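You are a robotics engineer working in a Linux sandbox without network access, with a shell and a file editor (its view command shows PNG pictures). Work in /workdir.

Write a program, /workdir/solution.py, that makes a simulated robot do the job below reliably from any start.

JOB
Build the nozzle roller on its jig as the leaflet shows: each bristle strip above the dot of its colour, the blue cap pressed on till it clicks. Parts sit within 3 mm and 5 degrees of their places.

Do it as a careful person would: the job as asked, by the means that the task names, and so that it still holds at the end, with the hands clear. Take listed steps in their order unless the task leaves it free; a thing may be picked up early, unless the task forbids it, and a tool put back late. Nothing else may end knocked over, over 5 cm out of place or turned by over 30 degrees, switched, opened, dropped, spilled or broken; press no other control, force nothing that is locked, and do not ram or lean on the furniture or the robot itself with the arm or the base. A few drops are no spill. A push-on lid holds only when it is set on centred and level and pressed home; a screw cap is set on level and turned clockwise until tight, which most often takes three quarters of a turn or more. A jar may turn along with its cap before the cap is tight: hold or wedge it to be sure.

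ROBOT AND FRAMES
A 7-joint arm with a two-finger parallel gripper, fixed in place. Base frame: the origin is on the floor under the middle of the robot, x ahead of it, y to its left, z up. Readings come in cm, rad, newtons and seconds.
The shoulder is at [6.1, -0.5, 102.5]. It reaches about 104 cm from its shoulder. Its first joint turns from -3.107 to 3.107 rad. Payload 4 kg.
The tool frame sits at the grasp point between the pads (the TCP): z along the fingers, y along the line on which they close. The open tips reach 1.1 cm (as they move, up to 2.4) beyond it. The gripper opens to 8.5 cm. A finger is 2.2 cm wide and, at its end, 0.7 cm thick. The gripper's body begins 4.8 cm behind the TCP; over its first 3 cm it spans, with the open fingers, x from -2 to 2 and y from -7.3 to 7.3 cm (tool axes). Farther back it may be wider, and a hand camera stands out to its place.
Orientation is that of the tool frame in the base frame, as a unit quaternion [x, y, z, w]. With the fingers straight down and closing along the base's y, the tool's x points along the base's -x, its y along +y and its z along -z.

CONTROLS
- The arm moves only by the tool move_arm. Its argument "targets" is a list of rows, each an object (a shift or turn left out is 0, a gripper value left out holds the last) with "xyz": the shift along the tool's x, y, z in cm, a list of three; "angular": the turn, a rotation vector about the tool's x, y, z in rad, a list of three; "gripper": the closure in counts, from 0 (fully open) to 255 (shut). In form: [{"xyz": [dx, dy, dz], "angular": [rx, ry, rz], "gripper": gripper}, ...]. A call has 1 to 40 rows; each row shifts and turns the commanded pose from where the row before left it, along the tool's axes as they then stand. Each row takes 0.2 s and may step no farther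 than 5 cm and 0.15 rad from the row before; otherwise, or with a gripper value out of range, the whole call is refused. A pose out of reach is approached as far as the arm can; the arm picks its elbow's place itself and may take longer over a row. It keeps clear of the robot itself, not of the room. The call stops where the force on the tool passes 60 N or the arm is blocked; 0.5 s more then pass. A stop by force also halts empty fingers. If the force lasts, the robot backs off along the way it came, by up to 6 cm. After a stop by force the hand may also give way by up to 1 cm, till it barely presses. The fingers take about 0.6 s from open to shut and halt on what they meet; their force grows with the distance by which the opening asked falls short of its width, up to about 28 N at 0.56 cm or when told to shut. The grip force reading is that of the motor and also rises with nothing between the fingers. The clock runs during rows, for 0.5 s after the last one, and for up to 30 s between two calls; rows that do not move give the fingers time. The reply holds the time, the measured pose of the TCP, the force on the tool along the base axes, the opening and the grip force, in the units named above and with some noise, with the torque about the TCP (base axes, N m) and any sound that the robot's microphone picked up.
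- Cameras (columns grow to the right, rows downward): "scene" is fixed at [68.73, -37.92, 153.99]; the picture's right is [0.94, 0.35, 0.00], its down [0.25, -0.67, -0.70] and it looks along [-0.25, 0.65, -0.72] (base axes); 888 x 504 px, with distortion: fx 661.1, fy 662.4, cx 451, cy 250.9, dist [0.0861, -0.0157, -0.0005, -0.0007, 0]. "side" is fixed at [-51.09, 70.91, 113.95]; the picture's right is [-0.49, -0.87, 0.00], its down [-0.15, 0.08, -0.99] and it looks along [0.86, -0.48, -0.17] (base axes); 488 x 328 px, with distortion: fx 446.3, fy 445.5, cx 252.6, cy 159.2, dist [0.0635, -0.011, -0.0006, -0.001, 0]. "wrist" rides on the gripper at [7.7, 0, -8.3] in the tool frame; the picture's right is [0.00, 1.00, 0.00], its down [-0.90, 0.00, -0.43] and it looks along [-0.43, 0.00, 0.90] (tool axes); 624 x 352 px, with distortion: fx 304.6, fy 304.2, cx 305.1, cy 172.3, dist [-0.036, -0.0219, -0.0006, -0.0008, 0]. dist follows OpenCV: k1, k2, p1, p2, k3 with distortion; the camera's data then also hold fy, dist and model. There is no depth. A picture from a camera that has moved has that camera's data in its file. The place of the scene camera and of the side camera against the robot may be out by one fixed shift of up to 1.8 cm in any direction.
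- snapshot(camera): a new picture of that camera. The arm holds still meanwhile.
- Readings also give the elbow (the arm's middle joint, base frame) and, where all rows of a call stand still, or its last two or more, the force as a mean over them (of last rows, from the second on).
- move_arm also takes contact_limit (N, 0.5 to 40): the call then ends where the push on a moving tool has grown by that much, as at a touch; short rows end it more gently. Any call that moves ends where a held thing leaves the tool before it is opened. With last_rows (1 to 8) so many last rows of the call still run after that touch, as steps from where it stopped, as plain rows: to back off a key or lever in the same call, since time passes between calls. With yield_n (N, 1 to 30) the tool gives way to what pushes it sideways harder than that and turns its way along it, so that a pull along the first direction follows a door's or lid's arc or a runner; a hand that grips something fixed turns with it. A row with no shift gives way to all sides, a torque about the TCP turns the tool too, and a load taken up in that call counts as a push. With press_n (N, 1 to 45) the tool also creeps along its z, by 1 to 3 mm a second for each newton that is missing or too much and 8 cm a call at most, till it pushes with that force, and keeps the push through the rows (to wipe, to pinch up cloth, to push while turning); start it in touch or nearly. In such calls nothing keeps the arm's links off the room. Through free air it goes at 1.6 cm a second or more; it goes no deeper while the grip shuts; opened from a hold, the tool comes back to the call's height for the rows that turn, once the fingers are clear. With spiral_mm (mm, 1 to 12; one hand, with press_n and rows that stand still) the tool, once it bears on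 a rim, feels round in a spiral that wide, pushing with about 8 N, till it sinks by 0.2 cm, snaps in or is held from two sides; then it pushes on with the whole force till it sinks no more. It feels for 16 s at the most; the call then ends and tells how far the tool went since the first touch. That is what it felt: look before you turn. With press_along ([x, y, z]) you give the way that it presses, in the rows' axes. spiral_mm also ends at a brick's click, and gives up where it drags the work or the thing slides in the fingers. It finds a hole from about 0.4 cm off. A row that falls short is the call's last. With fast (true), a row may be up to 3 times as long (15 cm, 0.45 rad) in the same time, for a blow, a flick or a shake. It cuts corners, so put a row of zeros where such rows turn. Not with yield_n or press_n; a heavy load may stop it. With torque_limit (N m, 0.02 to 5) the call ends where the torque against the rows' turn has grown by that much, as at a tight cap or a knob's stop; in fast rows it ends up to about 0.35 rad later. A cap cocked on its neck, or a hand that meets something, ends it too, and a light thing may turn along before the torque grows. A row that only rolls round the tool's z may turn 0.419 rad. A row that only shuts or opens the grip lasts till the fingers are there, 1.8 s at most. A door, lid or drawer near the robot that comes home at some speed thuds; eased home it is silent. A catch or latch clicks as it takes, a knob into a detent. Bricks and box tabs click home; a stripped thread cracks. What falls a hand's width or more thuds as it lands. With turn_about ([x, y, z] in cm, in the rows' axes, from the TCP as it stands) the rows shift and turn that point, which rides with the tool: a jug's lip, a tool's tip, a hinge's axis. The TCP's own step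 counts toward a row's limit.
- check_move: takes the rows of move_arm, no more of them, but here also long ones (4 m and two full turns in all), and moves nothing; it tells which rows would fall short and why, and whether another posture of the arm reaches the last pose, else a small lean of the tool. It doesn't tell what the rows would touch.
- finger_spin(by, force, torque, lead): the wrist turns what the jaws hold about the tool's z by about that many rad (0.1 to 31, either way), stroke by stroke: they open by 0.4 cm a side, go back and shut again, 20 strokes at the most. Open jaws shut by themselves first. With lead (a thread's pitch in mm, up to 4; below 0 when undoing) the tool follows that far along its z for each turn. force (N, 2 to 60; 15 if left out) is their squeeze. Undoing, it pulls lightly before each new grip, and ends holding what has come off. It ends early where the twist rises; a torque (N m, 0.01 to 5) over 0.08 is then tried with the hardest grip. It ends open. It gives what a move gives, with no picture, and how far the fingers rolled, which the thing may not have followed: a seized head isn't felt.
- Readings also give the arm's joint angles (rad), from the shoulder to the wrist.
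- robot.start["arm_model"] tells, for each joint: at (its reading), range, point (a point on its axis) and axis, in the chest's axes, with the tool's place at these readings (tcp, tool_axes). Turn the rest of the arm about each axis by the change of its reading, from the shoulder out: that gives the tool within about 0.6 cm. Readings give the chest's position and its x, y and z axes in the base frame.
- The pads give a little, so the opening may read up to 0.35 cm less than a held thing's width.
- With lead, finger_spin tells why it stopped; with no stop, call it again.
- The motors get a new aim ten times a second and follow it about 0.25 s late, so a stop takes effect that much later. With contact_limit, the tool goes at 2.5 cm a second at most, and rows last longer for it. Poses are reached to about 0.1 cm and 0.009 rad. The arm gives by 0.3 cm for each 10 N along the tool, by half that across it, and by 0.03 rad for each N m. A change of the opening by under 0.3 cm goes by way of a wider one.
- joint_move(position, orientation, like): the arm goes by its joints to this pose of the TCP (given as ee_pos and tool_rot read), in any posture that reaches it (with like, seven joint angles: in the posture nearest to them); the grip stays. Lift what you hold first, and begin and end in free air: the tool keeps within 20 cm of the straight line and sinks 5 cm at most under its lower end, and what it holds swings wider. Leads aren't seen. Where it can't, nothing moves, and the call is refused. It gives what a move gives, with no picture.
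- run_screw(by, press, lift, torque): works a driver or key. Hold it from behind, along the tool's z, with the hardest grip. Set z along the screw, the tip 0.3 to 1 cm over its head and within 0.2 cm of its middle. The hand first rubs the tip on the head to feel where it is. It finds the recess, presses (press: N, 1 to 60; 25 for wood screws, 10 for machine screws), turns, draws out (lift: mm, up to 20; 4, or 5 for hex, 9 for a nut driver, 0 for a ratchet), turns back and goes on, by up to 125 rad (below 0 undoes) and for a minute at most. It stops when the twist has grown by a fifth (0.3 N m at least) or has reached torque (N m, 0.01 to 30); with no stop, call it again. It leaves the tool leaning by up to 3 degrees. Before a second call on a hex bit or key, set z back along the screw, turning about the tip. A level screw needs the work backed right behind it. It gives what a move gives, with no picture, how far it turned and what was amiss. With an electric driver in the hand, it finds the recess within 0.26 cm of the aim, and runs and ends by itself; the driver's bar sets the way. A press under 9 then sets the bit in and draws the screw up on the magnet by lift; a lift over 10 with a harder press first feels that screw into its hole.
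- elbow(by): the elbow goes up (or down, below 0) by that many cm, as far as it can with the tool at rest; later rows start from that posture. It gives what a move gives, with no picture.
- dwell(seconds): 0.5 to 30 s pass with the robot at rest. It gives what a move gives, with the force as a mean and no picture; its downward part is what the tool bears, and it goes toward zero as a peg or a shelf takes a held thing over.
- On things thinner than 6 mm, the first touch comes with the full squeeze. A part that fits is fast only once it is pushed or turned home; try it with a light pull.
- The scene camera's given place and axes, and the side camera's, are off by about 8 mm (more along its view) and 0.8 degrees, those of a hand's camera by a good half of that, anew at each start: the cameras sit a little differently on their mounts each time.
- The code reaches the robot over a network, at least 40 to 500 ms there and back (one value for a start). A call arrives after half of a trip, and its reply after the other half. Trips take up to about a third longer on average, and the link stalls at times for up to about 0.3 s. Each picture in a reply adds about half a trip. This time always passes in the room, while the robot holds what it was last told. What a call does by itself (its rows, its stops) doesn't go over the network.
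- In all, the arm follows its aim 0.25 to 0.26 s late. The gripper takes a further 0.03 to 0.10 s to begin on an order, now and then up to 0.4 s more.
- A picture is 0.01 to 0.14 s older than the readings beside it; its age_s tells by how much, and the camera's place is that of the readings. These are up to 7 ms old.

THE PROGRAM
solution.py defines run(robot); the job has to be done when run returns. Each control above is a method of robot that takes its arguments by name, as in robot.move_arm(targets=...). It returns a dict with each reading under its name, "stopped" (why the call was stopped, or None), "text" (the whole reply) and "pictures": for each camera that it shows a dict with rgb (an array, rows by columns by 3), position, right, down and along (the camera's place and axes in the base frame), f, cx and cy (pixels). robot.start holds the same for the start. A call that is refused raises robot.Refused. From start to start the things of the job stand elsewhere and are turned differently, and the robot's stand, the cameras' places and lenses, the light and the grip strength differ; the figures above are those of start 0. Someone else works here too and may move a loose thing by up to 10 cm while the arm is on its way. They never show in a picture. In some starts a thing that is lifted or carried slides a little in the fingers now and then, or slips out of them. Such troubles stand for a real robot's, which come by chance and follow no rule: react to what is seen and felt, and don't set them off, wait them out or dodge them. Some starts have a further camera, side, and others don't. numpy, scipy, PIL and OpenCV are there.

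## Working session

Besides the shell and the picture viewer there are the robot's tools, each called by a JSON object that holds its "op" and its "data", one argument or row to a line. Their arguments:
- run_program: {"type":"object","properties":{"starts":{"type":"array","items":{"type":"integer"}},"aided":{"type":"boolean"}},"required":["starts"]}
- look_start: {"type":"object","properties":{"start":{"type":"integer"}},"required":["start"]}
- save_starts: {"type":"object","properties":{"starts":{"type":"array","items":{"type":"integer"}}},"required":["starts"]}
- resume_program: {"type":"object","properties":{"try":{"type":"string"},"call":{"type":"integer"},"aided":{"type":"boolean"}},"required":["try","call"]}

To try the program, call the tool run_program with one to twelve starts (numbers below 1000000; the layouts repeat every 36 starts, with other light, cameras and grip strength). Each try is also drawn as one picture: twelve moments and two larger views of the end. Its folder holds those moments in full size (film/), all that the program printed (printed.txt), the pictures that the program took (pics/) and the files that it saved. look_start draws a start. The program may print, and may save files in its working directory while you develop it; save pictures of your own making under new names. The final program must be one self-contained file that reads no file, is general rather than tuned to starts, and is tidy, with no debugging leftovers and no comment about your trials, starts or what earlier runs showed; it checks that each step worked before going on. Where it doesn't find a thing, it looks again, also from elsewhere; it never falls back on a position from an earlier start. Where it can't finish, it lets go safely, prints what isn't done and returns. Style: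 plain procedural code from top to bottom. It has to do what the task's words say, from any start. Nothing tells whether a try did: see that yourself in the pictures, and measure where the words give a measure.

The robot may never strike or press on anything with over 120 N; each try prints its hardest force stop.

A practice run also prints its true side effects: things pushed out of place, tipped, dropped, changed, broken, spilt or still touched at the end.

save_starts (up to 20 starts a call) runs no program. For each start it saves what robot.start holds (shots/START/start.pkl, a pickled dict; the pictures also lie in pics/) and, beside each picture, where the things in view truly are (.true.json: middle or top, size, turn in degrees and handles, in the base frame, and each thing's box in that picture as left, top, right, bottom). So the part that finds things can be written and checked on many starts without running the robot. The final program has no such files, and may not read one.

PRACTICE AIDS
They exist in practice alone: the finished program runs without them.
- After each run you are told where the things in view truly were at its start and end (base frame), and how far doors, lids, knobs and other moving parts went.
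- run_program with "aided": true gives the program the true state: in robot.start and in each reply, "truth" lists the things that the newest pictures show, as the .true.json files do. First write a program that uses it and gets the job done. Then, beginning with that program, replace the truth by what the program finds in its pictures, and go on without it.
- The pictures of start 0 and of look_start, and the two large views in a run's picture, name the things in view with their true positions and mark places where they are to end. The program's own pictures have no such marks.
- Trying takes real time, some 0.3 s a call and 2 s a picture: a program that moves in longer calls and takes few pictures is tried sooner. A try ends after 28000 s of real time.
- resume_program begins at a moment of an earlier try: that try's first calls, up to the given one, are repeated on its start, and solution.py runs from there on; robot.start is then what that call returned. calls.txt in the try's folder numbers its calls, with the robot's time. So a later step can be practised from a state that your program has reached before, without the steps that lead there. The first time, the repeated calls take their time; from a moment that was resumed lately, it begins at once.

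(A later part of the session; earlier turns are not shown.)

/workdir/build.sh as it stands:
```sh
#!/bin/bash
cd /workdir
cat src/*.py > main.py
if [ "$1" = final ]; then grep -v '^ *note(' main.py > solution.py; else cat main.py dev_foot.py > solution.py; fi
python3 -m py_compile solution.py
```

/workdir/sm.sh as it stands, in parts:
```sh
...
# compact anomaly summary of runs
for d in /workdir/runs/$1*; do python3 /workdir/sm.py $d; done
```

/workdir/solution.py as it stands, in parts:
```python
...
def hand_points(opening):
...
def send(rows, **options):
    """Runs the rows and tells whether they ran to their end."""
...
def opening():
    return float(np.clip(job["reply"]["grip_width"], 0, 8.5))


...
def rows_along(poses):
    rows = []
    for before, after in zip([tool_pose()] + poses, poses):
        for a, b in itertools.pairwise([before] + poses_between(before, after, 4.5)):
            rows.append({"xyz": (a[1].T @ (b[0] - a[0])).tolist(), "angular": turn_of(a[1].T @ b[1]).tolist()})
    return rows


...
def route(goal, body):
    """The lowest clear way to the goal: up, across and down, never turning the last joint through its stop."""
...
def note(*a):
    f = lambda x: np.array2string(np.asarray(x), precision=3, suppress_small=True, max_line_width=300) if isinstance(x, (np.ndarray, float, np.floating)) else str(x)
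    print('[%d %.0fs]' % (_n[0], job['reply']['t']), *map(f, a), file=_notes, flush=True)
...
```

```bash
cd /workdir && cat src/80_discs* src/90_run* dev_foot.py dev_drop.py dev_x.py sm.py
```

```text
# ---------------------------------------------------------------- the round parts
# A round part's frame lies in the middle of its underside, z up.

def ring_score(cam, name, cells):
    """For each cell of the bench plan: how well this part shows there (0 to 1), and whether the cell is in view."""
    radius, height = DISCS[name]["radius"], DISCS[name]["height"]
    top, foot = (project(cam, on_bench(cells + level * UP)) for level in (height, 0))

    def ring(plan, radius):
        return np.array([np.roll(plan, tuple(offset), (0, 1))
                         for offset in np.round(circle(radius / PLAN_STEP, 0, 16)[0][:, :2]).astype(int)])

    light = np.log(cam["rgb"].mean(2) + 5)
    grey = np.clip((45 - np.ptp(cam["rgb"], axis=2)) / 15, 0, 1)
    cross = cv2.getStructuringElement(cv2.MORPH_CROSS, (3, 3))
    likeness = {"guard": colour_map(cam, "red"), "cap": colour_map(cam, "blue"), "pulley": light / 0.14,
                "bearing": (0.6 * cv2.dilate(light, cross) - 1.6 * cv2.erode(light, cross)) / 0.6}[name]
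    upper, lower = sample(likeness, top), sample(likeness, foot)
    inner = ring(upper, 0.7 * radius)
    contrast = np.clip(inner - np.minimum(ring(upper, radius + 0.45), ring(lower, radius + 0.45)), 0, 1)
    if name in ("pulley", "bearing"):
        contrast *= ring(sample(grey, top), 0.7 * radius) * ring(sample(grey, foot), radius + 0.45)
    clear = unhidden(cam, [other for other in job["blocks"] if other not in (*DISCS, "wall", "beyond")])
    visible = ring(sample(clear, top), 0.7 * radius) * ring(sample(clear, foot), radius + 0.45) > 0.5
    score = np.sort(np.where(visible, contrast, 1), 0)[1:6].mean(0)
    if name == "pulley":
        score *= np.clip((inner.mean(0) - upper) / 1.8, 0, 1)
    return score, visible.mean(0) > 0.6


def disc_places(cams, name):
    """(score, place in the jig's frame) of the spots where this part may lie, the likeliest first."""
    steps = np.arange(-34, 34, PLAN_STEP)
    cells = lattice(steps, steps, [0]).reshape(len(steps), -1, 3)
    scores, views = np.array([ring_score(cam, name, cells) for cam in cams]).swapaxes(0, 1)
    score = cv2.GaussianBlur(np.sum(scores * views, 0) / np.maximum(views.sum(0), min(len(cams), 1.7)), (0, 0), 0.8)
    if len(cams) > 1:
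        score *= 0.4 + 0.6 * over_bench(cams, cells)
    found = []
    while score.max() > 0.2 and len(found) < 4:
        close = np.linalg.norm(cells - cells.reshape(-1, 3)[np.argmax(score)], axis=2) < 2
        weights = close * np.maximum(score - 0.85 * score.max(), 0)
        found.append((score.max(), np.tensordot(weights, cells, 2) / weights.sum()))
        score[close] = 0
    return found


def note_disc(name, place):
    job["blocks"][name] = block(place, DISCS[name]["height"], radius=DISCS[name]["radius"] + 0.1)


def find_discs(names, misses):
    """Looks over the bench until all these parts show clearly; spots where a close look failed count for less."""
    cams = []
    for camera_at in ((-8, -14), (-8, 14), (5, -8), (4, 16), (-20, 0), (8, -22), (-16, -24), (-16, 24)):
        cams.append(overview(camera_at))
        if len(cams) > 1:
            best = {name: max([(score * 0.7 ** sum(np.linalg.norm(spot - miss) < 1.5 for miss in misses), spot)
                               for score, spot in disc_places(cams, name)], key=lambda found: found[0], default=(0, None))
                    for name in names}
            if min(score for score, _ in best.values()) > 0.9 - 0.07 * len(cams):
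                break
    note("discs", len(cams), {name: (round(float(s), 2), p is not None and p.round(1).tolist()) for name, (s, p) in best.items()})
    for name, (score, spot) in best.items():
        job["blocks"].pop(name, None)
        if score > 0.25:
            note_disc(name, spot)
    return cams


def disc_body(name):
    return np.vstack([circle(DISCS[name]["radius"], level, 12)[0] for level in (0, DISCS[name]["height"])])


def disc_outline(name, facing):
    """The edges of a round part that show to a camera in this direction (in the part's frame)."""
    radius, height = DISCS[name]["radius"], DISCS[name]["height"]
    if name == "bearing":
        inner, outer = circle(SEAL_INNER, SEAL_TOP, 24), circle(SEAL_OUTER, SEAL_TOP, 24)
        return joined([(inner[0], -inner[1]), outer])
    arc = facing + np.radians(np.linspace(-80, 80, 21))
    pieces = [(radius * toward(arc), toward(arc + np.pi / 2)),
              (height * UP - radius * toward(arc), toward(arc - np.pi / 2))]
    return joined(pieces if name == "cap" else pieces + [circle(BORE_RADIUS, height, 14)])


def match_disc(cam, name, expected, changes, spread):
    """Finds the part's outline among the changes to the expected pose; returns the pose and how well it shows."""
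    points, tangents = disc_outline(name, bearing_of(placed(cam["position"], inverse(expected))))
    smooth = cv2.GaussianBlur(cam["rgb"], (0, 0), 0.6)
    inner, outer = (sample(smooth, overlays(cam, points + side * np.cross(tangents, UP), expected, changes))
                    for side in (-0.08, 0.08))
    if name == "bearing":
        scores = np.tanh(np.log((outer.mean(2) + 5) / (inner.mean(2) + 5)) / 0.4).mean(1)
    else:
        scores = np.tanh(np.linalg.norm(inner - outer, axis=2) / 40).mean(1)
    found, share = fit_outline(cam, (points, tangents), moved(expected, changes[np.argmax(scores)]), np.array(spread))
    note("disc fit", name, scores.max(), share, chained(inverse(expected), found)[0], turn_of(expected[1].T @ found[1]))
    return found, min(share, scores.max())


def disc_grip(name, lean):
    """The tool's pose in the part's frame, the fingertips just above its underside."""
    axes = hand_down(0.0, lean)
    return (0.15 + 1.1 * abs(np.sin(lean))) * UP - fingertip(2 * DISCS[name]["radius"]) * axes[:, 2], axes


def plan_pick(name, place):
    """Heading, lean and opening that give the most room to take the part at this place, or None."""
    diameter = 2 * DISCS[name]["radius"]
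    best = np.inf, None
    for width in (diameter + 1.4, diameter + 0.7):
        body = hand_points(width)
        for heading, lean in lattice(np.radians(np.arange(-180, 180, 10)), np.radians(np.arange(-25, 26, 5))):
            pose = chained((place, turn(heading * UP)), disc_grip(name, lean))
            reach = min(spare_reach(pose), spare_reach(raised(pose, LOOK_HEIGHT)))
            cost = (5 * abs(lean) + max(abs(wrist_roll(pose)) - 2.5, 0) + 0.5 * max(1.5 - reach, 0) + 0.8 * (width < diameter + 1)
                    + 0.05 * abs(wrist_roll(pose) - job["reply"]["joint angles"][6]))
            if reach > -0.5 and cost < best[0]:
                room = min(gap(raised(pose, height), body, [name], bench=False) for height in (0, LOOK_HEIGHT / 2, LOOK_HEIGHT))
                cost += 3 * max(1.2 - room, 0) + 0.6 * (not in_sight(name, place, raised(pose, LOOK_HEIGHT)))
                if room > 0.15 and cost < best[0]:
                    best = cost, (heading, lean, width)
    note("plan", name, in_jig(place), best)
    return best[1]


def in_sight(name, place, pose):
    """Whether the camera, with the tool at this pose, sees the whole of the part at this place."""
    eye = placed(CAMERA_PLACE, pose)
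    rim = place + circle(DISCS[name]["radius"], 0.3, 8)[0]
    return gap((ORIGIN, np.eye(3)), np.linspace(eye, rim, 40).reshape(-1, 3), [name], bench=False) > 0


def close_look(name, spot, grasp, heading):
    """The pose of the part at or near this spot, seen from above its grasp; None if it does not show."""
    body = hand_points(opening())
    views = [raised((grasp[0] + ahead * toward(heading), grasp[1]), LOOK_HEIGHT + higher)
             for ahead, higher in ((0, 0), (2.5, 0), (5, 0), (5, 4))]
    clear = [view for view in views if in_sight(name, on_bench(spot), view) and gap(view, body) > 1 and spare_reach(view) > -0.4]
    if not travel((clear + views)[0]):
        return None
    cam = picture()
    spots = [spot] + [place for score, place in disc_places([cam], name) if score > 0.5 and np.linalg.norm(place - spot) < 12]
    changes = lattice(*[np.arange(-0.8, 0.81, 0.04)] * 2, [0], [0], [0], [0])
    part, quality = max((match_disc(cam, name, (on_bench(place), turn(heading * UP)), changes, [0.2, 0.2, 0.01, 0.001, 0.001, 0.001])
                         for place in spots), key=lambda found: found[1])
    return part if quality > 0.35 else None


def take_disc(name, spot):
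    """Takes the part that lies at or near this spot; returns its pose in the tool frame, or None."""
    diameter = 2 * DISCS[name]["radius"]
    for _ in range(3):
        plan = plan_pick(name, on_bench(spot))
        if plan is None:
            return None
        heading, lean, width = plan
        grip = disc_grip(name, lean)
        set_opening(width)
        part = close_look(name, spot, chained((on_bench(spot), turn(heading * UP)), grip), heading)
        if part is None:
            return None
        spot, before = in_jig(part[0]), spot
        note_disc(name, spot)
        if np.linalg.norm(spot - before) < 0.7:
            break
    goal = chained(part, grip)[0]
    shift(goal + LOOK_HEIGHT * UP - where(ORIGIN), 1.5)
    shift(goal + (DISCS[name]["height"] + 1.0) * UP - where(ORIGIN), 1.5, rest=1)
    if not home_in(ORIGIN, goal, 2, 4):
        shift(0.12 * UP, rest=1)
    if where(ORIGIN)[2] < goal[2] + 0.3:
        send([{"gripper": 255}, {}, {}])
    note("gripped", opening(), job["reply"]["ft_force"], where(ORIGIN) - goal)
    if not diameter - 0.4 < opening() < diameter + 0.2:
        set_opening(width)
        shift(LOOK_HEIGHT * UP, 1.5)
        return None
    held = chained(inverse(tool_pose()), part)[0] * [1, 0, 1], inverse(grip)[1]
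    job["taken"] = tool_pose(), placed(disc_body(name), held)
    shift(2 * UP, 1.0)
    return held


def shaft_pose(held):
    """The held part's pose on the top of the shaft, turned so that arm and hand have the most room."""
    body = hand_points(opening())

    def cost(part):
        poses = [chained(moved(part, np.array([out, 0, up, 0, 0, 0])), inverse(held)) for out, up in ((2.6, 1.5), (0, -3))]
        return (max(2 - min(map(spare_reach, poses)), 0) + max(abs(wrist_roll(poses[0])) - 2.4, 0)
                + max(3 - gap(poses[0], body), 0) + 0.05 * abs(wrist_roll(poses[0]) - job["reply"]["joint angles"][6]))

    return min(((job["origin"] + SHAFT_TOP * UP, turn(heading * UP)) for heading in np.radians(np.arange(0, 360, 15))), key=cost)


def thread_disc(name, held):
    """Brings the held part onto the shaft; returns its pose in the tool frame, or None if it is gone."""
    radius = DISCS[name]["radius"]
    top = shaft_pose(held)
    beside = moved(top, np.array([radius + 0.5, 0, 1.2, 0, 0, 0]))
    slides = lattice(np.arange(-0.8, 0.81, 0.03), np.arange(-0.12, 0.13, 0.04), [0], [0], [0], [0])
    enough = 0.8 if name == "cap" else 1.0
    for attempt in range(5):
        travel(chained(beside, inverse(held)), placed(disc_body(name), held))
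        if opening() < 2 * radius - 0.5:
            return None
        cam = picture()
        part, share = match_disc(cam, name, chained(cam["pose"], held), slides, [0.2, 0.1, 0.03, 0.003, 0.01, 0.001])
        if share > 0.3:
            held = chained(inverse(cam["pose"]), part)
        shift(top[0] + UP - where(held[0]), 1.0, rest=1)
        if home_in(held[0], top[0] + 0.15 * UP, 3, 3):
            lower(held[0], top[0][2] - enough - 0.2, 0.15, 5)
        depth = top[0][2] - where(held[0])[2]
        note("depth", depth, top[1].T @ (where(held[0]) - top[0]), top[1].T @ job["reply"]["ft_force"])
        if depth < enough and (depth > -0.15 or attempt > 0):
            send([{}] * 3, press_n=4 if name == "cap" else 8, spiral_mm=3, press_along=(tool_pose()[1].T @ -UP).tolist())
            note("spiral", top[1].T @ (where(held[0]) - top[0]))
            lower(held[0], top[0][2] - enough - 0.2, 0.15, 5)
        if top[0][2] - where(held[0])[2] > enough:
            return held
        held = held[0] + tool_pose()[1].T @ (min(depth, 0.1) * UP), held[1]
        shift((top[0][2] + 1.2 - where(held[0])[2]) * UP, 0.5)
    need(False, f"the {name} does not go onto the shaft")


def press_cap(top):
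    """Presses on the cap with the shut fingertips, harder each time, until it clicks; returns how proud it stands."""
    tip = fingertip(0) * UP
    need(hover(top, heading_now(), 0.0), "the cap is stuck above its seat")
    for force in (20, 30, 40):
        send([{}] * 8, press_n=force)
        proud = where(tip)[2] - top[2]
        clicked = "snap" in job["heard"] or "click" in job["heard"]
        note("press", force, proud, job["reply"]["ft_force"])
        if proud < -0.2 or (clicked and proud < 0.07):
            return proud
    need(clicked, "the cap did not click home")
    return proud


def seat_disc(name, held):
    """Lets the held part down the shaft; tells whether its top is then felt where it belongs."""
    radius, height, seat = (DISCS[name][key] for key in ("radius", "height", "seat"))
    job["heard"] = ""
    held = thread_disc(name, held)
    if held and name != "cap":
        slide_down(held[0], job["origin"][2] + seat, 0.15)
    set_opening(2 * radius + 1.6)
    rise_to(SHAFT_TOP + 4.5)
    top = job["origin"] + (seat + height) * UP
    proud = press_cap(top) if name == "cap" else feel_top(top, heading_now(), 2 * SHAFT_RADIUS + 0.5)
    rise_to(SHAFT_TOP + 4.5)
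    need(proud < 0.25, f"the {name} is stuck above its seat")
    if proud < -0.2:
        note("! disc lost", name)
        return False
    job["blocks"][f"fitted {name}"] = block((0, 0), seat + height, radius=radius)
    return True


# ---------------------------------------------------------------- the job

def fit_strips():
    for index, (colour, _) in enumerate(job["strips"]):
        direction, name, done = job["dots"][colour] + np.pi * (index % 2), f"strip {index}", False
        slot = job["origin"] + STRIP_RADIUS * toward(direction) + CORE_TOP * UP, turn(direction * UP)
        for attempt in range(9):
            if name in job["blocks"] and attempt < 3:
                held, locate = take_strip(index, slot), strip_in_hand
            else:
                job["blocks"].pop(name, None)
                held, locate = take_fallen(colour, slot, 0.5 * max(attempt - 1, 0)), strip_aslant
            done = bool(held) and seat_strip(colour, held, slot, locate)
            if done:
                break
            note("! strip not in", attempt)
        need(done, f"a {colour} strip could not be fitted")
        job["blocks"][name] = block(in_jig(placed(STRIP_MIDDLE, slot)), CORE_TOP, radius=STRIP_DEPTH / 2)
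        job["to do"].remove(f"{colour} strip")


def fit_discs():
    names = list(DISCS)
    for index, name in enumerate(names):
        misses, done = [], False
        for _ in range(8):
            if name not in job["blocks"]:
                find_discs(names[index:], misses)
            if name in job["blocks"]:
                spot = job["blocks"][name]["middle"]
                held = take_disc(name, spot)
                del job["blocks"][name]
                misses += [] if held else [spot]
                done = bool(held) and seat_disc(name, held)
            if done:
                break
        need(done, f"the {name} could not be fitted")
        job["to do"].remove(name)


def put_back():
    """Sets a part that is still in the fingers down where it was taken."""
    if job["taken"] and opening() > 0.2:
        pose, carried = job["taken"]
        if travel(raised(pose, RACK_TOP + 1.5), carried):
            lower(ORIGIN, pose[0][2], 0.3, 5)
        set_opening(opening() + 1.4)


def clear_away():
    rise_to(SHAFT_TOP + 13)


def run(robot):
    job.clear()
    job.update(robot=robot, reply=robot.start, heard="", taken=None, dice=np.random.default_rng(0), mount=np.zeros(6))
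    job["to do"] = ["yellow strip"] * 2 + ["green strip"] * 2 + list(DISCS)
    try:
        measure_arm(robot.start)
        survey(calibrate(find_jig()))
        fit_strips()
        fit_discs()
    except (RuntimeError, robot.Refused) as trouble:
        note("! stopped", trouble)
        print(f"Stopped: {trouble}.")
    for step in (put_back, clear_away):
        try:
            step()
        except (RuntimeError, robot.Refused) as trouble:
            print(f"While letting go: {trouble}.")
    print("Not done: " + ", ".join(job["to do"]) if job["to do"] else "The roller is built.")


import pickle as _pk, time as _tm, traceback as _tb
_notes = open('notes.txt', 'w')
def note(*a):
    f = lambda x: np.array2string(np.asarray(x), precision=3, suppress_small=True, max_line_width=300) if isinstance(x, (np.ndarray, float, np.floating)) else str(x)
    print('[%d %.0fs]' % (_n[0], job['reply']['t']), *map(f, a), file=_notes, flush=True)
_n = [0]; _log = []
class _Spy:
    def __init__(s, r): s.r = r; s.start = r.start; s.Refused = r.Refused
    def __getattr__(s, name):
        def call(**k):
            _n[0] += 1
            r = getattr(s.r, name)(**k)
            _log.append((_n[0], name, k, r))
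            if r.get('stopped') and 'changed by as much' not in r['stopped'] and 'it sank' not in r['stopped']: note('STOP', r['stopped'].split(';')[0][:120], in_jig(np.array(r['ee_pos'])).round(1))
            if r.get('heard'): note('HEARD', r['heard'])
            return r
        return call
_run = run
def run(robot):
    _log.append((0, 'start', {}, robot.start))
    try:
        _run(_Spy(robot))
    except Exception:
        print(_tb.format_exc()[-150:]); note('CRASH', _tb.format_exc())
    finally:
        _pk.dump((_log, {k: v for k, v in job.items() if k != 'robot'}), open('log.pkl', 'wb'))


import random as _rd
def _drop(index, colour, lo=0.25, hi=1.0):
    direction = job["dots"][colour] + np.pi * (index % 2)
    slot = job["origin"] + STRIP_RADIUS * toward(direction) + CORE_TOP * UP, turn(direction * UP)
    held = take_strip(index, slot)
    if held is None: return
    beside = moved(slot, np.array([1.3, 0, 1.0, 0, 0, 0]))
    rows = rows_along(route(chained(beside, inverse(held)), np.vstack([hand_points(opening()), placed(strip_body(), held)]))) + [{}] * 3
    k = int(_rd.uniform(lo, hi) * (len(rows) - 3)); rows[k] = dict(rows[k], gripper=225)
    send(rows); note('! dropped', index, k, len(rows))

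def fit_strips():
    for index in (_rd.choice((0, 1)), _rd.choice((2, 3))):
        colour = job["strips"][index][0]
        _drop(index, colour)
        cams = find_discs(list(DISCS), [])
        s = strip_mass(cams, colour)
        if s is not None:
            close = look_at_fallen(s); n = _n[0]
            s2 = strip_mass(cams + close, colour)
            job.setdefault('fallen', []).append((colour, n, len(cams), s, s2, dict(job['blocks'])))
def fit_discs(): pass
import sys,re,numpy as np
d=sys.argv[1]; L=open(d+'/notes.txt').read().replace('np.float64','').replace('np.float32','').splitlines()
num=lambda s:[float(x) for x in re.findall(r'-?\d+\.?\d*(?:e-?\d+)?',s)]
out=[]; felt=[]; z=[]
for l in L:
    m=re.match(r'\[(\d+) (\d+)s\] (.*)',l)
    if not m: continue
    n,t,b=m.groups(); b=re.sub(r' +',' ',b); v=num(b); flag=False
    if b.startswith('jig'): z.append(round(v[10],2))
    elif b.startswith('felt'): felt.append(round(v[2],2))
    elif b.startswith('strip fit'): flag=v[3]<0.55 or max(map(abs,v[4:7]))>0.22 or max(map(abs,v[7:10]))>0.014
    elif b.startswith('disc fit'): flag=min(v[:2])<0.48 or max(map(abs,v[2:5]))>0.2
    elif b.startswith('depth'): flag=v[0]<0.9
    elif b.startswith('slid'): flag=abs(v[0])>0.3
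    elif b.startswith('gripped'): flag=max(map(abs,v[4:7]))>0.2 or not any(abs(v[0]-w)<0.13 for w in (0.41,4.05,2.85,2.11,3.01))
    elif b.startswith('plan'): flag='None' in b
    elif b.startswith('discs'): flag=v[0]>3
    elif b.startswith('press'): flag=v[0]>20; felt.append(round(v[1],2))
    elif b.startswith('HEARD'): flag='snap' not in b
    elif b.startswith(('STOP','CRASH','spiral','!')): flag=True
    if flag: out.append(f'  {n} {b[:150]}')
print(d.split('/')[-1],t+'s','z',z,'felt',felt); print('\n'.join(out[:14]),end='\n' if out else '')
if 'CRASH' in ''.join(L): print('  ',[l for l in L if l.strip()][-1][:150])
```

```bash
cd /workdir && cat > dev_x.py <<'EOF'

import random as _rd
_travel = travel
_drops = {'n': 0, 'plan': None}
def travel(goal, carried=np.zeros((0, 3))):
    if len(carried) and _drops['n'] > 0:
        _drops['n'] = 0
        rows = rows_along(route(goal, np.vstack([hand_points(opening()), carried])))
        k = int(_rd.uniform(0.2, 1.0) * len(rows))
        rows = rows[:k + 2] + [{}] * 2
        rows[k] = dict(rows[k], gripper=225)
        send(rows); send([{"gripper": 255}, {}, {}]); note('! dropped', k, len(rows))
        return False
    return _travel(goal, carried)
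_take_strip = take_strip
def take_strip(index, slot):
    if _drops['plan'] is None: _drops['plan'] = [_rd.choice((0, 1)), _rd.choice((2, 3))]
    held = _take_strip(index, slot)
    if held and index in _drops['plan']:
        _drops['plan'].remove(index); _drops['n'] = 1
    return held
def fit_discs(): pass
EOF
python3 - <<'EOF'
import re
s=open('/workdir/sm.py').read()
s=s.replace("    elif b.startswith(('STOP'","    elif b.startswith(('fallen','rescue','lay')): flag=True\n    elif b.startswith('aslant'): flag=v[0]<0.5 or max(map(abs,v[4:7]))>0.03\n    elif b.startswith(('STOP'")
s=s.replace("out[:14]","out[:30]")
open('/workdir/sm.py','w').write(s)
EOF
./build.sh && cat dev_x.py >> solution.py && cat sm.sh nn.sh u31.py
```

```text
#!/bin/bash
# compact anomaly summary of runs
for d in /workdir/runs/$1*; do python3 /workdir/sm.py $d; done
#!/bin/bash
grep -v 'strip yellow\|strip green\|tray\|^ \|^Runt\|^$' /workdir/runs/$1/notes.txt | sed 's/np.float64//g; s/  */ /g' | cut -c1-260
from offline import *
import cam as C, cv2, sys
ims=[]
for run in sys.argv[1:]:
    log,job,cams=load(run)
    for n in sorted(cams)[-3:]: ims.append(np.clip(cams[n]['rgb'],0,255).astype(np.uint8))
C.save(C.grid(ims,3),'a')
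```

{"op": "run_program", "data": {
  "starts": [1,3,5,12]
}}

```text
start 1: the program ran to its end; ended at 627 s after 263 calls; force stops 0; side effects: none; picture: runs/022_start1/film.png
truly, at the start (base frame, cm): yellow bristle strip middle [44.9, 34.3, 78.5], turned -45.0 degrees; green bristle strip middle [52.0, 41.4, 78.5], turned -45.0 degrees; yellow bristle strip middle [55.5, 44.9, 78.5], turned -45.0 degrees; green bristle strip middle [48.4, 37.8, 78.5], turned -45.0 degrees; red thread guard middle [65.0, 20.3, 72.4], turned -1.0 degrees; white toothed pulley middle [55.3, 52.4, 72.6], turned -146.0 degrees; sealed bearing middle [61.6, 43.6, 72.4], turned 173.0 degrees; blue bearing cap middle [75.6, 31.0, 72.9], turned -31.0 degrees
truly, at the end (base frame, cm): yellow bristle strip middle [61.4, 34.7, 80.2], turned 136.0 degrees; green bristle strip middle [52.0, 41.4, 78.5], turned -45.0 degrees; yellow bristle strip middle [64.4, 31.7, 80.2], turned -45.0 degrees; green bristle strip middle [64.5, 34.7, 80.1], turned 46.0 degrees; red thread guard middle [65.0, 20.3, 72.4], turned -1.0 degrees; white toothed pulley middle [55.3, 52.4, 72.6], turned -146.0 degrees; sealed bearing middle [61.6, 43.6, 72.4], turned 173.0 degrees; blue bearing cap middle [75.6, 31.0, 72.9], turned -31.0 degrees; leaflet middle [77.1, 47.9, 86.8], turned -45.0 degrees; red scrap tray middle [37.3, 48.7, 73.2], turned -45.0 degrees; electric cross screwdriver middle [41.6, 68.5, 87.9], turned -45.0 degrees
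truly, parts that move: way bar (green end pushed in: it drives in; red: o slides from -5 (shut) to 5 (open) mm: -5 at the start, -5 to -5 on the way, -5 at the end; electric cross screwdriver shaft turns from 0 (shut) to 360 (open) degrees: 0 at the start, 0 to 0 on the way, 0 at the end
Stopped: the hand did not get to the jig.
Not done: green strip, green strip, guard, pulley, bearing, cap

start 3: the program ran to its end; ended at 223 s after 95 calls; force stops 0; side effects: none; picture: runs/022_start3/film.png
truly, at the start (base frame, cm): yellow bristle strip middle [48.4, 30.8, 78.5], turned -45.0 degrees; green bristle strip middle [55.5, 37.8, 78.5], turned -45.0 degrees; yellow bristle strip middle [59.0, 41.4, 78.5], turned -45.0 degrees; green bristle strip middle [52.0, 34.3, 78.5], turned -45.0 degrees; red thread guard middle [68.7, 18.3, 72.4], turned 108.0 degrees; white toothed pulley middle [65.3, 9.3, 72.6], turned 114.0 degrees; sealed bearing middle [55.2, 22.3, 72.4], turned 24.0 degrees; blue bearing cap middle [56.5, 28.9, 72.9], turned 13.0 degrees; red belt middle [26.1, 49.4, 74.1], turned -45.0 degrees; electric cross screwdriver middle [45.2, 65.0, 87.9], turned -45.0 degrees; red scrap tray middle [40.9, 45.1, 73.2], turned -45.0 degrees; cross head screw middle [28.1, 62.9, 78.1], turned -45.0 degrees
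truly, at the end (base frame, cm): yellow bristle strip middle [64.9, 31.2, 80.1], turned 135.0 degrees; green bristle strip middle [55.5, 37.8, 78.5], turned -45.0 degrees; yellow bristle strip middle [45.5, 52.5, 73.9], turned 147.0 degrees; green bristle strip middle [52.0, 34.3, 78.5], turned -45.0 degrees; red thread guard middle [68.7, 18.3, 72.4], turned 108.0 degrees; white toothed pulley middle [65.3, 9.3, 72.6], turned 114.0 degrees; sealed bearing middle [55.2, 22.3, 72.4], turned 24.0 degrees; blue bearing cap middle [56.5, 28.9, 72.9], turned 13.0 degrees; electric cross screwdriver middle [45.2, 65.0, 87.9], turned -45.0 degrees; way bar (green end pushed in: it drives in; red: o middle [45.5, 65.3, 82.8], slid to -0.5 (shut -0.5, open 0.5); electric cross screwdriver shaft middle [45.1, 64.9, 77.5], turned to 0.0 degrees (shut 0.0, open 360.0); red scrap tray middle [40.9, 45.1, 73.2], turned -45.0 degrees; cross head screw middle [28.1, 62.9, 78.1], turned -45.0 degrees; red belt middle [26.1, 49.4, 74.1], turned -45.0 degrees; leaflet middle [77.5, 42.5, 86.8], turned -40.0 degrees; grey sole plate middle [21.1, 68.7, 78.6], turned -45.0 degrees
truly, parts that move: way bar (green end pushed in: it drives in; red: o slides from -5 (shut) to 5 (open) mm: -5 at the start, -5 to -5 on the way, -5 at the end; electric cross screwdriver shaft turns from 0 (shut) to 360 (open) degrees: 0 at the start, 0 to 0 on the way, 0 at the end
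Stopped: a dropped yellow strip lies out of the fingers' reach.
Not done: yellow strip, green strip, green strip, guard, pulley, bearing, cap

start 5: the program ran to its end; ended at 773 s after 311 calls; force stops 0; side effects: none; picture: runs/022_start5/film.png
truly, at the start (base frame, cm): yellow bristle strip middle [44.9, 20.2, 78.5], turned -45.0 degrees; green bristle strip middle [52.0, 27.2, 78.5], turned -45.0 degrees; yellow bristle strip middle [55.5, 30.8, 78.5], turned -45.0 degrees; green bristle strip middle [48.4, 23.7, 78.5], turned -45.0 degrees; red thread guard middle [38.6, 17.1, 72.4], turned -57.0 degrees; white toothed pulley middle [74.0, 15.2, 72.6], turned 77.0 degrees; sealed bearing middle [62.0, -4.7, 72.4], turned 154.0 degrees; blue bearing cap middle [65.4, 5.2, 72.9], turned 90.0 degrees; electric cross screwdriver middle [41.6, 54.4, 87.9], turned -45.0 degrees; red belt middle [22.6, 38.8, 74.1], turned -45.0 degrees
truly, at the end (base frame, cm): yellow bristle strip middle [61.4, 20.6, 80.2], turned 135.0 degrees; green bristle strip middle [61.4, 17.6, 80.2], turned -135.0 degrees; yellow bristle strip middle [64.4, 17.6, 80.2], turned -45.0 degrees; green bristle strip middle [64.4, 20.6, 80.2], turned 45.0 degrees; red thread guard middle [38.6, 17.1, 72.4], turned -57.0 degrees; white toothed pulley middle [74.0, 15.2, 72.6], turned 77.0 degrees; sealed bearing middle [62.0, -4.7, 72.4], turned 154.0 degrees; blue bearing cap middle [65.4, 5.2, 72.9], turned 90.0 degrees; leaflet middle [75.8, 30.5, 86.8], turned -44.0 degrees; red scrap tray middle [37.3, 34.5, 73.2], turned -45.0 degrees; electric cross screwdriver middle [41.6, 54.4, 87.9], turned -45.0 degrees
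truly, parts that move: way bar (green end pushed in: it drives in; red: o slides from -5 (shut) to 5 (open) mm: -5 at the start, -5 to -5 on the way, -5 at the end; electric cross screwdriver shaft turns from 0 (shut) to 360 (open) degrees: 0 at the start, 0 to 0 on the way, 0 at the end
Not done: guard, pulley, bearing, cap

start 12: the program ran to its end; ended at 724 s after 310 calls; force stops 0; side effects: none; picture: runs/022_start12/film.png
truly, at the start (base frame, cm): yellow bristle strip middle [41.4, 30.8, 78.5], turned -45.0 degrees; green bristle strip middle [48.4, 37.8, 78.5], turned -45.0 degrees; yellow bristle strip middle [52.0, 41.4, 78.5], turned -45.0 degrees; green bristle strip middle [44.9, 34.3, 78.5], turned -45.0 degrees; red thread guard middle [58.7, 13.6, 72.4], turned 161.0 degrees; white toothed pulley middle [51.4, 20.1, 72.6], turned -95.0 degrees; sealed bearing middle [65.5, 17.8, 72.4], turned 86.0 degrees; blue bearing cap middle [47.4, 26.8, 72.9], turned 138.0 degrees
truly, at the end (base frame, cm): yellow bristle strip middle [71.5, 20.4, 72.3], turned 0.0 degrees; green bristle strip middle [48.4, 37.8, 78.5], turned -45.0 degrees; yellow bristle strip middle [52.0, 41.4, 78.5], turned -45.0 degrees; green bristle strip middle [44.9, 34.3, 78.5], turned -45.0 degrees; red thread guard middle [58.7, 13.6, 72.4], turned 161.0 degrees; white toothed pulley middle [51.4, 20.1, 72.6], turned -95.0 degrees; sealed bearing middle [65.5, 17.8, 72.4], turned 86.0 degrees; blue bearing cap middle [47.3, 26.9, 72.9], turned 138.0 degrees; leaflet middle [71.8, 42.8, 86.8], turned -43.0 degrees
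truly, parts that move: way bar (green end pushed in: it drives in; red: o slides from -5 (shut) to 5 (open) mm: -5 at the start, -5 to -5 on the way, -5 at the end; electric cross screwdriver shaft turns from 0 (shut) to 360 (open) degrees: 0 at the start, 0 to 0 on the way, 0 at the end
Stopped: a yellow strip could not be fitted.
Not done: yellow strip, yellow strip, green strip, green strip, guard, pulley, bearing, cap
```

```bash
cd /workdir && ./sm.sh 022
```

```text
022_start1 620s z [72.04, 72.01] felt [-0.04, -0.02, -0.02]
  59 HEARD thud, thud
  60 ! dropped 9 13
  66 ! strip not in 0
  85 discs 6 {'guard': (1.0, [-7.7, -10.6, 0.0]), 'pulley': (1.0, [8.1, 18.9, 0.0]), 'bearing': (0.54, [6.2, 8.2, 0.0]), 'cap': (1.0, [7.2, -10.5, 0.0])}
  95 fallen 0.911 0.036 [8.014 5.679 0.899] [ 0.329 0.941 -0.08 ] -0.339
  95 rescue 5.733 -0.347 2.3 1.3 False [1.15 2.369 5.555] [ 0.06 0.17 -0.984]
  102 gripped fallen 2.4 [-0.2, -0.1, -0.2] [ 0.094 -0.103 -0.024] [0.572, 1.349, 0.084, 0.419, -0.272, 1.363, 1.515]
  103 lay 3.226 [-13.067 -0.255 2.784] [-0.066 -0.25 -0.966]
  108 ! strip not in 1
  120 discs 4 {'guard': (1.0, [-7.6, -10.7, 0.0]), 'pulley': (1.0, [8.1, 18.8, 0.0]), 'bearing': (0.96, [6.3, 8.3, 0.0]), 'cap': (0.99, [7.2, -10.6, 0.0])}
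  130 fallen 0.922 0.038 [-13.414 0.024 0.357] [ 0.256 0.967 -0. ] -0.262
  130 rescue 3.193 0.265 2.3 1.3 True [ 1.15 -2.156 11.62 ] [ 0.196 0.74 -0.643]
  136 gripped fallen 2.36 [0.4, 0.5, 0.8] [ 0.029 -0.044 0.089] [-0.154, 1.257, -0.276, 1.112, -0.482, 1.312, 2.351]
  172 HEARD thud
  173 ! dropped 47 50
  179 ! strip not in 0
  192 discs 4 {'guard': (1.0, [-7.6, -10.7, 0.0]), 'pulley': (1.0, [8.1, 18.8, 0.0]), 'bearing': (0.9, [6.3, 8.3, 0.0]), 'cap': (0.99, [7.2, -10.5, 0.0])}
  202 fallen 0.879 0.013 [ 8.267 -1.745 1.105] [ 0.959 -0.251 -0.128] -0.135
  202 rescue 4.955 0.137 2.3 1.3 False [ 1.15 -2.369 5.555] [ 0.129 -0.034 -0.991]
  209 gripped fallen 2.38 [-0.5, 0.3, 0.3] [ 0.05 0.065 -0.029] [0.562, 1.295, 0.133, 0.531, -0.138, 1.187, 0.033]
  210 lay 0.449 [-12.879 0.459 2.799] [ 0.066 0.25 -0.966]
  214 ! strip not in 1
  226 discs 4 {'guard': (1.0, [-7.6, -10.6, 0.0]), 'pulley': (1.0, [8.1, 18.9, 0.0]), 'bearing': (0.94, [6.4, 8.2, 0.0]), 'cap': (1.0, [7.3, -10.5, 0.0])}
  236 fallen 0.919 0.034 [-13.118 0.074 0.353] [0.262 0.965 0.006] -0.151
  236 rescue 0.068 0.151 2.3 1.3 True [ 1.15 2.314 11.191] [-0.167 -0.616 -0.77 ]
  242 gripped fallen 2.39 [0.1, -0.6, 0.3] [ 0.02 0.059 -0.016] [1.34, 1.246, 0.878, 1.361, -0.208, 1.0, -1.768]
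  252 slid -0.397 [0.5, 0.7, -0.4] 2.39
  260 ! stopped the hand did not get to the jig
022_start12 717s z [71.88, 72.01] felt [0.15]
  36 HEARD thud
  37 ! dropped 29 33
  43 ! strip not in 0
  65 fallen 0.88 0.035 [-6.804 3.782 1.282] [ 0.984 -0.011 0.179] -0.152
  65 rescue 5.217 0.155 2.3 1.3 False [ 1.15 -2.184 4.942] [ 0.196 -0.002 -0.981]
  71 gripped fallen 2.37 [0.1, -1.2, 0.5] [-0.03 0.037 0.068] [0.745, 0.824, 0.37, 1.738, -0.691, 0.522, 0.852]
  72 lay 4.704 [ 1.278 -15.727 2.7 ] [-0.012 -0.012 -1. ]
  76 ! strip not in 1
  98 fallen 0.923 0.039 [ 2.219 -15.086 0.306] [ 0.707 0.707 -0.005] -0.229
  98 rescue 3.601 -0.231 2.3 1.3 False [1.15 2.184 4.942] [ 0.009 0.009 -1. ]
  104 gripped fallen 2.36 [0.4, 1.3, 0.2] [-0.022 -0.003 0.024] [0.438, 1.241, 0.435, 0.724, -0.452, 1.237, 1.436]
  105 lay 4.364 [ 2.709 -14.287 2.658] [ 0.012 0.012 -1. ]
  109 ! strip not in 2
  121 discs 4 {'guard': (0.88, [-11.8, -10.8, 0.0]), 'pulley': (0.99, [-12.4, -1.2, 0.0]), 'bearing': (0.98, [-4.1, -12.6, 0.0]), 'cap': (0.81, [-10.5, 6.7,
  131 fallen 0.924 0.055 [ 2.2 -15.169 0.298] [0.712 0.702 0.002] -0.218
  131 rescue 3.789 -0.22 2.3 1.3 False [ 1.15 -2.184 4.942] [-0.011 -0.011 -1. ]
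  137 gripped fallen 2.32 [1.0, -0.2, -0.4] [-0.035 -0.049 0.13 ] [0.557, 1.311, 0.927, 0.766, -0.901, 1.349, -1.536]
  138 lay 4.301 [ 1.255 -15.75 2.764] [-0.012 -0.012 -1. ]
  142 ! strip not in 3
  154 discs 4 {'guard': (1.0, [-11.8, -10.9, 0.0]), 'pulley': (1.0, [-12.4, -1.2, 0.0]), 'bearing': (0.95, [-4.1, -12.7, 0.0]), 'cap': (0.67, [-10.6, 6.5, 0
  164 fallen 0.923 0.049 [ 2.008 -15.227 0.293] [-0.7 -0.714 -0. ] -0.185
  164 rescue 3.9 0.187 2.3 1.3 False [1.15 2.184 4.942] [ 0.012 0.012 -1. ]
  170 gripped fallen 2.37 [0.1, 0.8, 1.7] [-0.083 0.056 0.022] [0.435, 1.234, 0.421, 0.737, -0.433, 1.227, 1.443]
  171 lay 4.373 [ 2.751 -14.245 2.657] [ 0.012 0.012 -1. ]
  175 ! strip not in 4
  187 discs 4 {'guard': (0.91, [-11.8, -10.8, 0.0]), 'pulley': (1.0, [-12.4, -1.2, 0.0]), 'bearing': (0.98, [-4.0, -12.6, 0.0]), 'cap': (0.8, [-10.5, 6.8, 0
  197 fallen 0.926 0.053 [ 2.088 -15.064 0.316] [0.706 0.708 0.005] -0.218
  197 rescue 3.699 -0.22 2.3 1.3 False [ 1.15 -2.184 4.942] [-0.009 -0.009 -1. ]
  203 gripped fallen 2.36 [-0.4, -0.5, -0.1] [ 0.051 -0.029 0.024] [0.562, 1.314, 0.941, 0.775, -0.916, 1.349, -1.518]
  204 lay 4.287 [ 1.269 -15.736 2.658] [-0.012 -0.012 -1. ]
022_start3 212s z [72.07, 71.99] felt [-0.09, -0.01]
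  61 HEARD thud
  62 ! dropped 5 9
  68 ! strip not in 0
  83 discs 5 {'guard': (1.0, [-6.4, -9.6, 0.0]), 'pulley': (1.0, [-15.2, -13.6, 0.0]), 'bearing': (0.88, [-13.1, 2.9, 0.0]), 'cap': (1.0, [-7.5, 6.5, 0.0])
  94 fallen 0.914 0.049 [ 1.359 31.019 1.982] [0.95 0.225 0.215] -0.281
  94 ! stopped a dropped yellow strip lies out of the fingers' reach
022_start5 770s z [71.97, 71.99] felt [0.02, -0.01, -0.02, -0.01, -0.01]
  37 HEARD thud, thud
  38 ! dropped 8 12
  44 ! strip not in 0
  67 discs 7 {'guard': (1.0, [-18.6, 15.7, 0.0]), 'pulley': (1.0, [5.1, -10.6, 0.0]), 'bearing': (0.62, [-17.5, -16.3, 0.0]), 'cap': (1.0, [-8.1, -11.6, 0.
  77 fallen 0.916 0.029 [-3.918 7.137 0.343] [0.994 0.11 0.009] -0.204
  77 rescue 5.088 -0.206 2.3 1.3 False [ 1.15 -2.184 0.442] [-0.008 -0.001 -1. ]
  84 gripped fallen 2.34 [0.8, -0.4, 0.4] [ 0.051 -0.007 0.051] [0.955, 1.08, 1.052, 1.733, -1.091, 1.042, -1.737]
  85 lay 1.158 [-15.134 -2.114 2.685] [ 0.012 0.012 -1. ]
  90 ! strip not in 1
  105 discs 5 {'guard': (1.0, [-18.6, 15.7, 0.0]), 'pulley': (1.0, [5.1, -10.6, 0.0]), 'bearing': (0.99, [-17.4, -16.2, 0.0]), 'cap': (1.0, [-8.0, -11.6, 0.
  115 fallen 0.929 0.045 [-19.051 -5.965 0.309] [0.704 0.71 0.002] -0.233
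  115 rescue 1.365 0.235 2.3 1.3 True [ 1.15 2.156 11.62 ] [-0.538 -0.543 -0.645]
  121 gripped fallen 2.3 [0.1, -0.4, 2.6] [ 0.032 -0.087 0.019] [1.133, 1.494, 1.222, 1.408, -0.497, 1.175, -1.681]
  132 slid 0.994 [2.8, 1.8, -2.1] 2.3
  173 strip fit 3.6 0.654 0.047 0.769 [0.181 0.363 0.003] [-0.04 -0. 0.001]
  187 slid 0.939 [-2.4, -0.9, -0.2] 0.42
  207 HEARD thud
  208 ! dropped 16 20
  214 ! strip not in 0
  231 discs 5 {'guard': (1.0, [-18.6, 15.7, 0.0]), 'pulley': (1.0, [5.1, -10.6, 0.0]), 'bearing': (0.99, [-17.4, -16.2, 0.0]), 'cap': (1.0, [-8.0, -11.5, 0.
  241 fallen 0.896 0.032 [-3.936 -3.799 1.505] [ 0.901 -0.433 0.002] -0.018
  241 rescue 5.605 0.018 2.3 1.3 False [ 1.15 -2.184 9.442] [ 0.018 -0.009 -1. ]
  247 gripped fallen 2.39 [-1.0, 0.3, 1.1] [-0.072 0.172 0.007] [0.569, 0.951, 0.609, 1.508, -0.656, 0.876, 0.604]
  248 lay 0.259 [-12.102 0.386 2.641] [-0.004 -0.017 -1. ]
  252 ! strip not in 1
  268 discs 5 {'guard': (1.0, [-18.6, 15.7, 0.0]), 'pulley': (1.0, [5.1, -10.6, 0.0]), 'bearing': (0.57, [-17.4, -16.3, 0.0]), 'cap': (1.0, [-8.1, -11.6, 0.
  279 fallen 0.912 0.027 [-13.238 -3.182 0.334] [ 0.254 0.967 -0. ] -0.136
  279 rescue 0.377 -0.136 2.3 1.3 True [ 1.15 -2.314 11.191] [-0.163 -0.622 -0.766]
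  285 gripped fallen 2.31 [0.8, -0.3, 2.6] [0.075 0.103 0.01 ] [1.384, 1.497, 1.389, 1.791, -1.005, 0.866, -0.892]
  297 slid -0.412 [0.8, -1.5, 3.7] 2.36
```

```bash
cd /workdir && cat u30.py offline.py; python3 u30.py 022_start1 243 263 | cut -c1-250; ./nn.sh 022_start1 | tail -22
```

```text
from offline import *
import sys
run=sys.argv[1]; a,b=map(int,sys.argv[2:4])
log,job,cams=load(run)
for n,name,k,r in log[a:b+1]:
    if name=='snapshot': print(n,'snap'); continue
    print(n,name,len(k.get('targets',[])),{x:y for x,y in k.items() if x!='targets'},'t %.1f'%r['t'],M.in_jig(np.array(r['ee_pos'])).round(1),'F',r['ft_force'],'w',r['grip_width'],r['grasp_force'],(r['stopped'] or '')[:90],r.get('heard') or '')
import pickle,numpy as np,main as M
def load(run):
    log,job=pickle.load(open(f'/workdir/runs/{run}/log.pkl','rb'))
    M.job.clear(); M.job.update(job); M.note=lambda *a: print(*[np.round(x,3) if isinstance(x,(np.ndarray,float)) else x for x in a])
    cams={}; last=log[0][3]
    class R:
        def snapshot(s,camera): return s.r
    M.job['robot']=R()
    for n,name,k,r in log:
        if name=='snapshot':
            if k['camera']=='wrist':
                M.job['reply']=last; M.job['robot'].r=r; cams[n]=M.raw_picture(); cams[n]['opening']=M.opening()
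        else: last=r
    return log,job,cams
243 move_arm 6 {} t 576.1 [-11.6   5.2   6.7] F [0.1, 0.0, 0.7] w 2.39 20.5  
244 move_arm 40 {} t 585.7 [-10.6   5.2  31.9] F [0.0, 0.7, 0.2] w 2.39 21.0  
245 move_arm 18 {} t 589.9 [ 3.2  2.3 26.2] F [0.1, 0.0, -0.2] w 2.39 21.1  
246 snap
247 move_arm 3 {} t 591.5 [ 2.4  2.2 26.4] F [-0.4, -0.3, -0.3] w 2.39 20.9  
248 move_arm 2 {'contact_limit': 3} t 592.5 [ 2.2  2.2 26.2] F [0.4, 0.4, -0.2] w 2.39 21.1  
249 move_arm 2 {'contact_limit': 3} t 593.5 [ 2.2  2.3 25.8] F [-0.2, 0.9, -0.5] w 2.39 21.1  
250 move_arm 2 {'contact_limit': 3} t 594.5 [ 2.3  2.2 25.7] F [0.4, -0.4, -0.9] w 2.39 20.5  
251 move_arm 11 {'contact_limit': 3} t 597.3 [ 2.2  2.1 24.2] F [0.6, -0.9, -0.5] w 2.39 20.6  
252 move_arm 11 {'contact_limit': 6} t 600.3 [ 2.2  2.2 20. ] F [0.5, 0.7, -0.4] w 2.39 20.7  
253 move_arm 2 {} t 601.5 [ 2.3  2.2 20.1] F [-1.4, -0.1, 0.3] w 4.03 0.0  
254 move_arm 6 {} t 603.3 [ 2.2  2.2 26. ] F [-0.4, -0.5, -0.5] w 4.03 0.1  
255 move_arm 2 {} t 604.7 [ 2.2  2.2 26. ] F [0.1, -0.2, 0.4] w 0.0 14.8  
256 move_arm 40 {} t 613.7 [ 3.2  0.1 26. ] F [0.2, -0.1, 0.3] w 0.0 15.1  
257 move_arm 6 {} t 615.5 [ 1.8  0.2 26. ] F [0.6, 0.6, -0.1] w 0.0 14.5  
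258 move_arm 4 {} t 616.9 [ 1.7  0.4 26.1] F [-0.1, 1.0, 0.0] w 0.0 14.9  
259 move_arm 4 {} t 618.3 [ 1.8  0.3 26. ] F [-0.2, 0.6, 0.5] w 0.0 15.4  
260 move_arm 4 {} t 619.7 [ 1.7  0.5 26.1] F [-0.9, -0.3, -0.1] w 0.0 14.9  
261 move_arm 6 {} t 621.1 [ 1.6  0.5 29.9] F [-0.2, 0.0, -0.3] w 0.0 15.4  
262 move_arm 3 {} t 621.9 [ 1.5  0.4 30.2] F [0.1, 0.0, 0.7] w 0.0 14.6  
263 move_arm 3 {} t 627.4 [ 1.3  0.4 31. ] F [1.7, -1.5, -1.9] w 0.0 14.7  
[220 520s] bench [-24. -22.]
[220 520s] bench [-24. -22.]
[223 525s] bench [-24. -22.]
[223 525s] bench [-24. -22.]
[223 525s] bench [-24. -22.]
[223 525s] bench [-24. -22.]
[226 532s] bench [-24. -22.]
[226 532s] bench [-24. -22.]
[226 532s] bench [-24. -22.]
[226 532s] bench [-24. -22.]
[226 532s] discs 4 {'guard': (1.0, [-7.6, -10.6, 0.0]), 'pulley': (1.0, [8.1, 18.9, 0.0]), 'bearing': (0.94, [6.4, 8.2, 0.0]), 'cap': (1.0, [7.3, -10.5, 0.0])}
[226 532s] bench [-24. -22.]
[226 532s] mass 2273 [-12.557 2.918 4.966] [0.133 0.713 0.688] [ 2.715 9.157 19.235]
[236 555s] bench [-25.5 -22.5]
[236 555s] mass 711 [-12.971 0.247 1.532] [0.254 0.967 0.019] [ 2.181 3.636 11.653]
[236 555s] fallen 0.919 0.034 [-13.118 0.074 0.353] [0.262 0.965 0.006] -0.151
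[236 555s] rescue 0.068 0.151 2.3 1.3 True [ 1.15 2.314 11.191] [-0.167 -0.616 -0.77 ]
[242 574s] gripped fallen 2.39 [0.1, -0.6, 0.3] [ 0.02 0.059 -0.016] [1.34, 1.246, 0.878, 1.361, -0.208, 1.0, -1.768]
[246 590s] aslant 0.724 [ 0.043 -0.115 -0.05 ] [ 0.008 0.006 -0. ]
[251 597s] depth 1.258 [ 0.038 -0.122 -1.258] [-0.208 -1.061 -0.5 ]
[252 600s] slid -0.397 [0.5, 0.7, -0.4] 2.39
[260 620s] ! stopped the hand did not get to the jig
```

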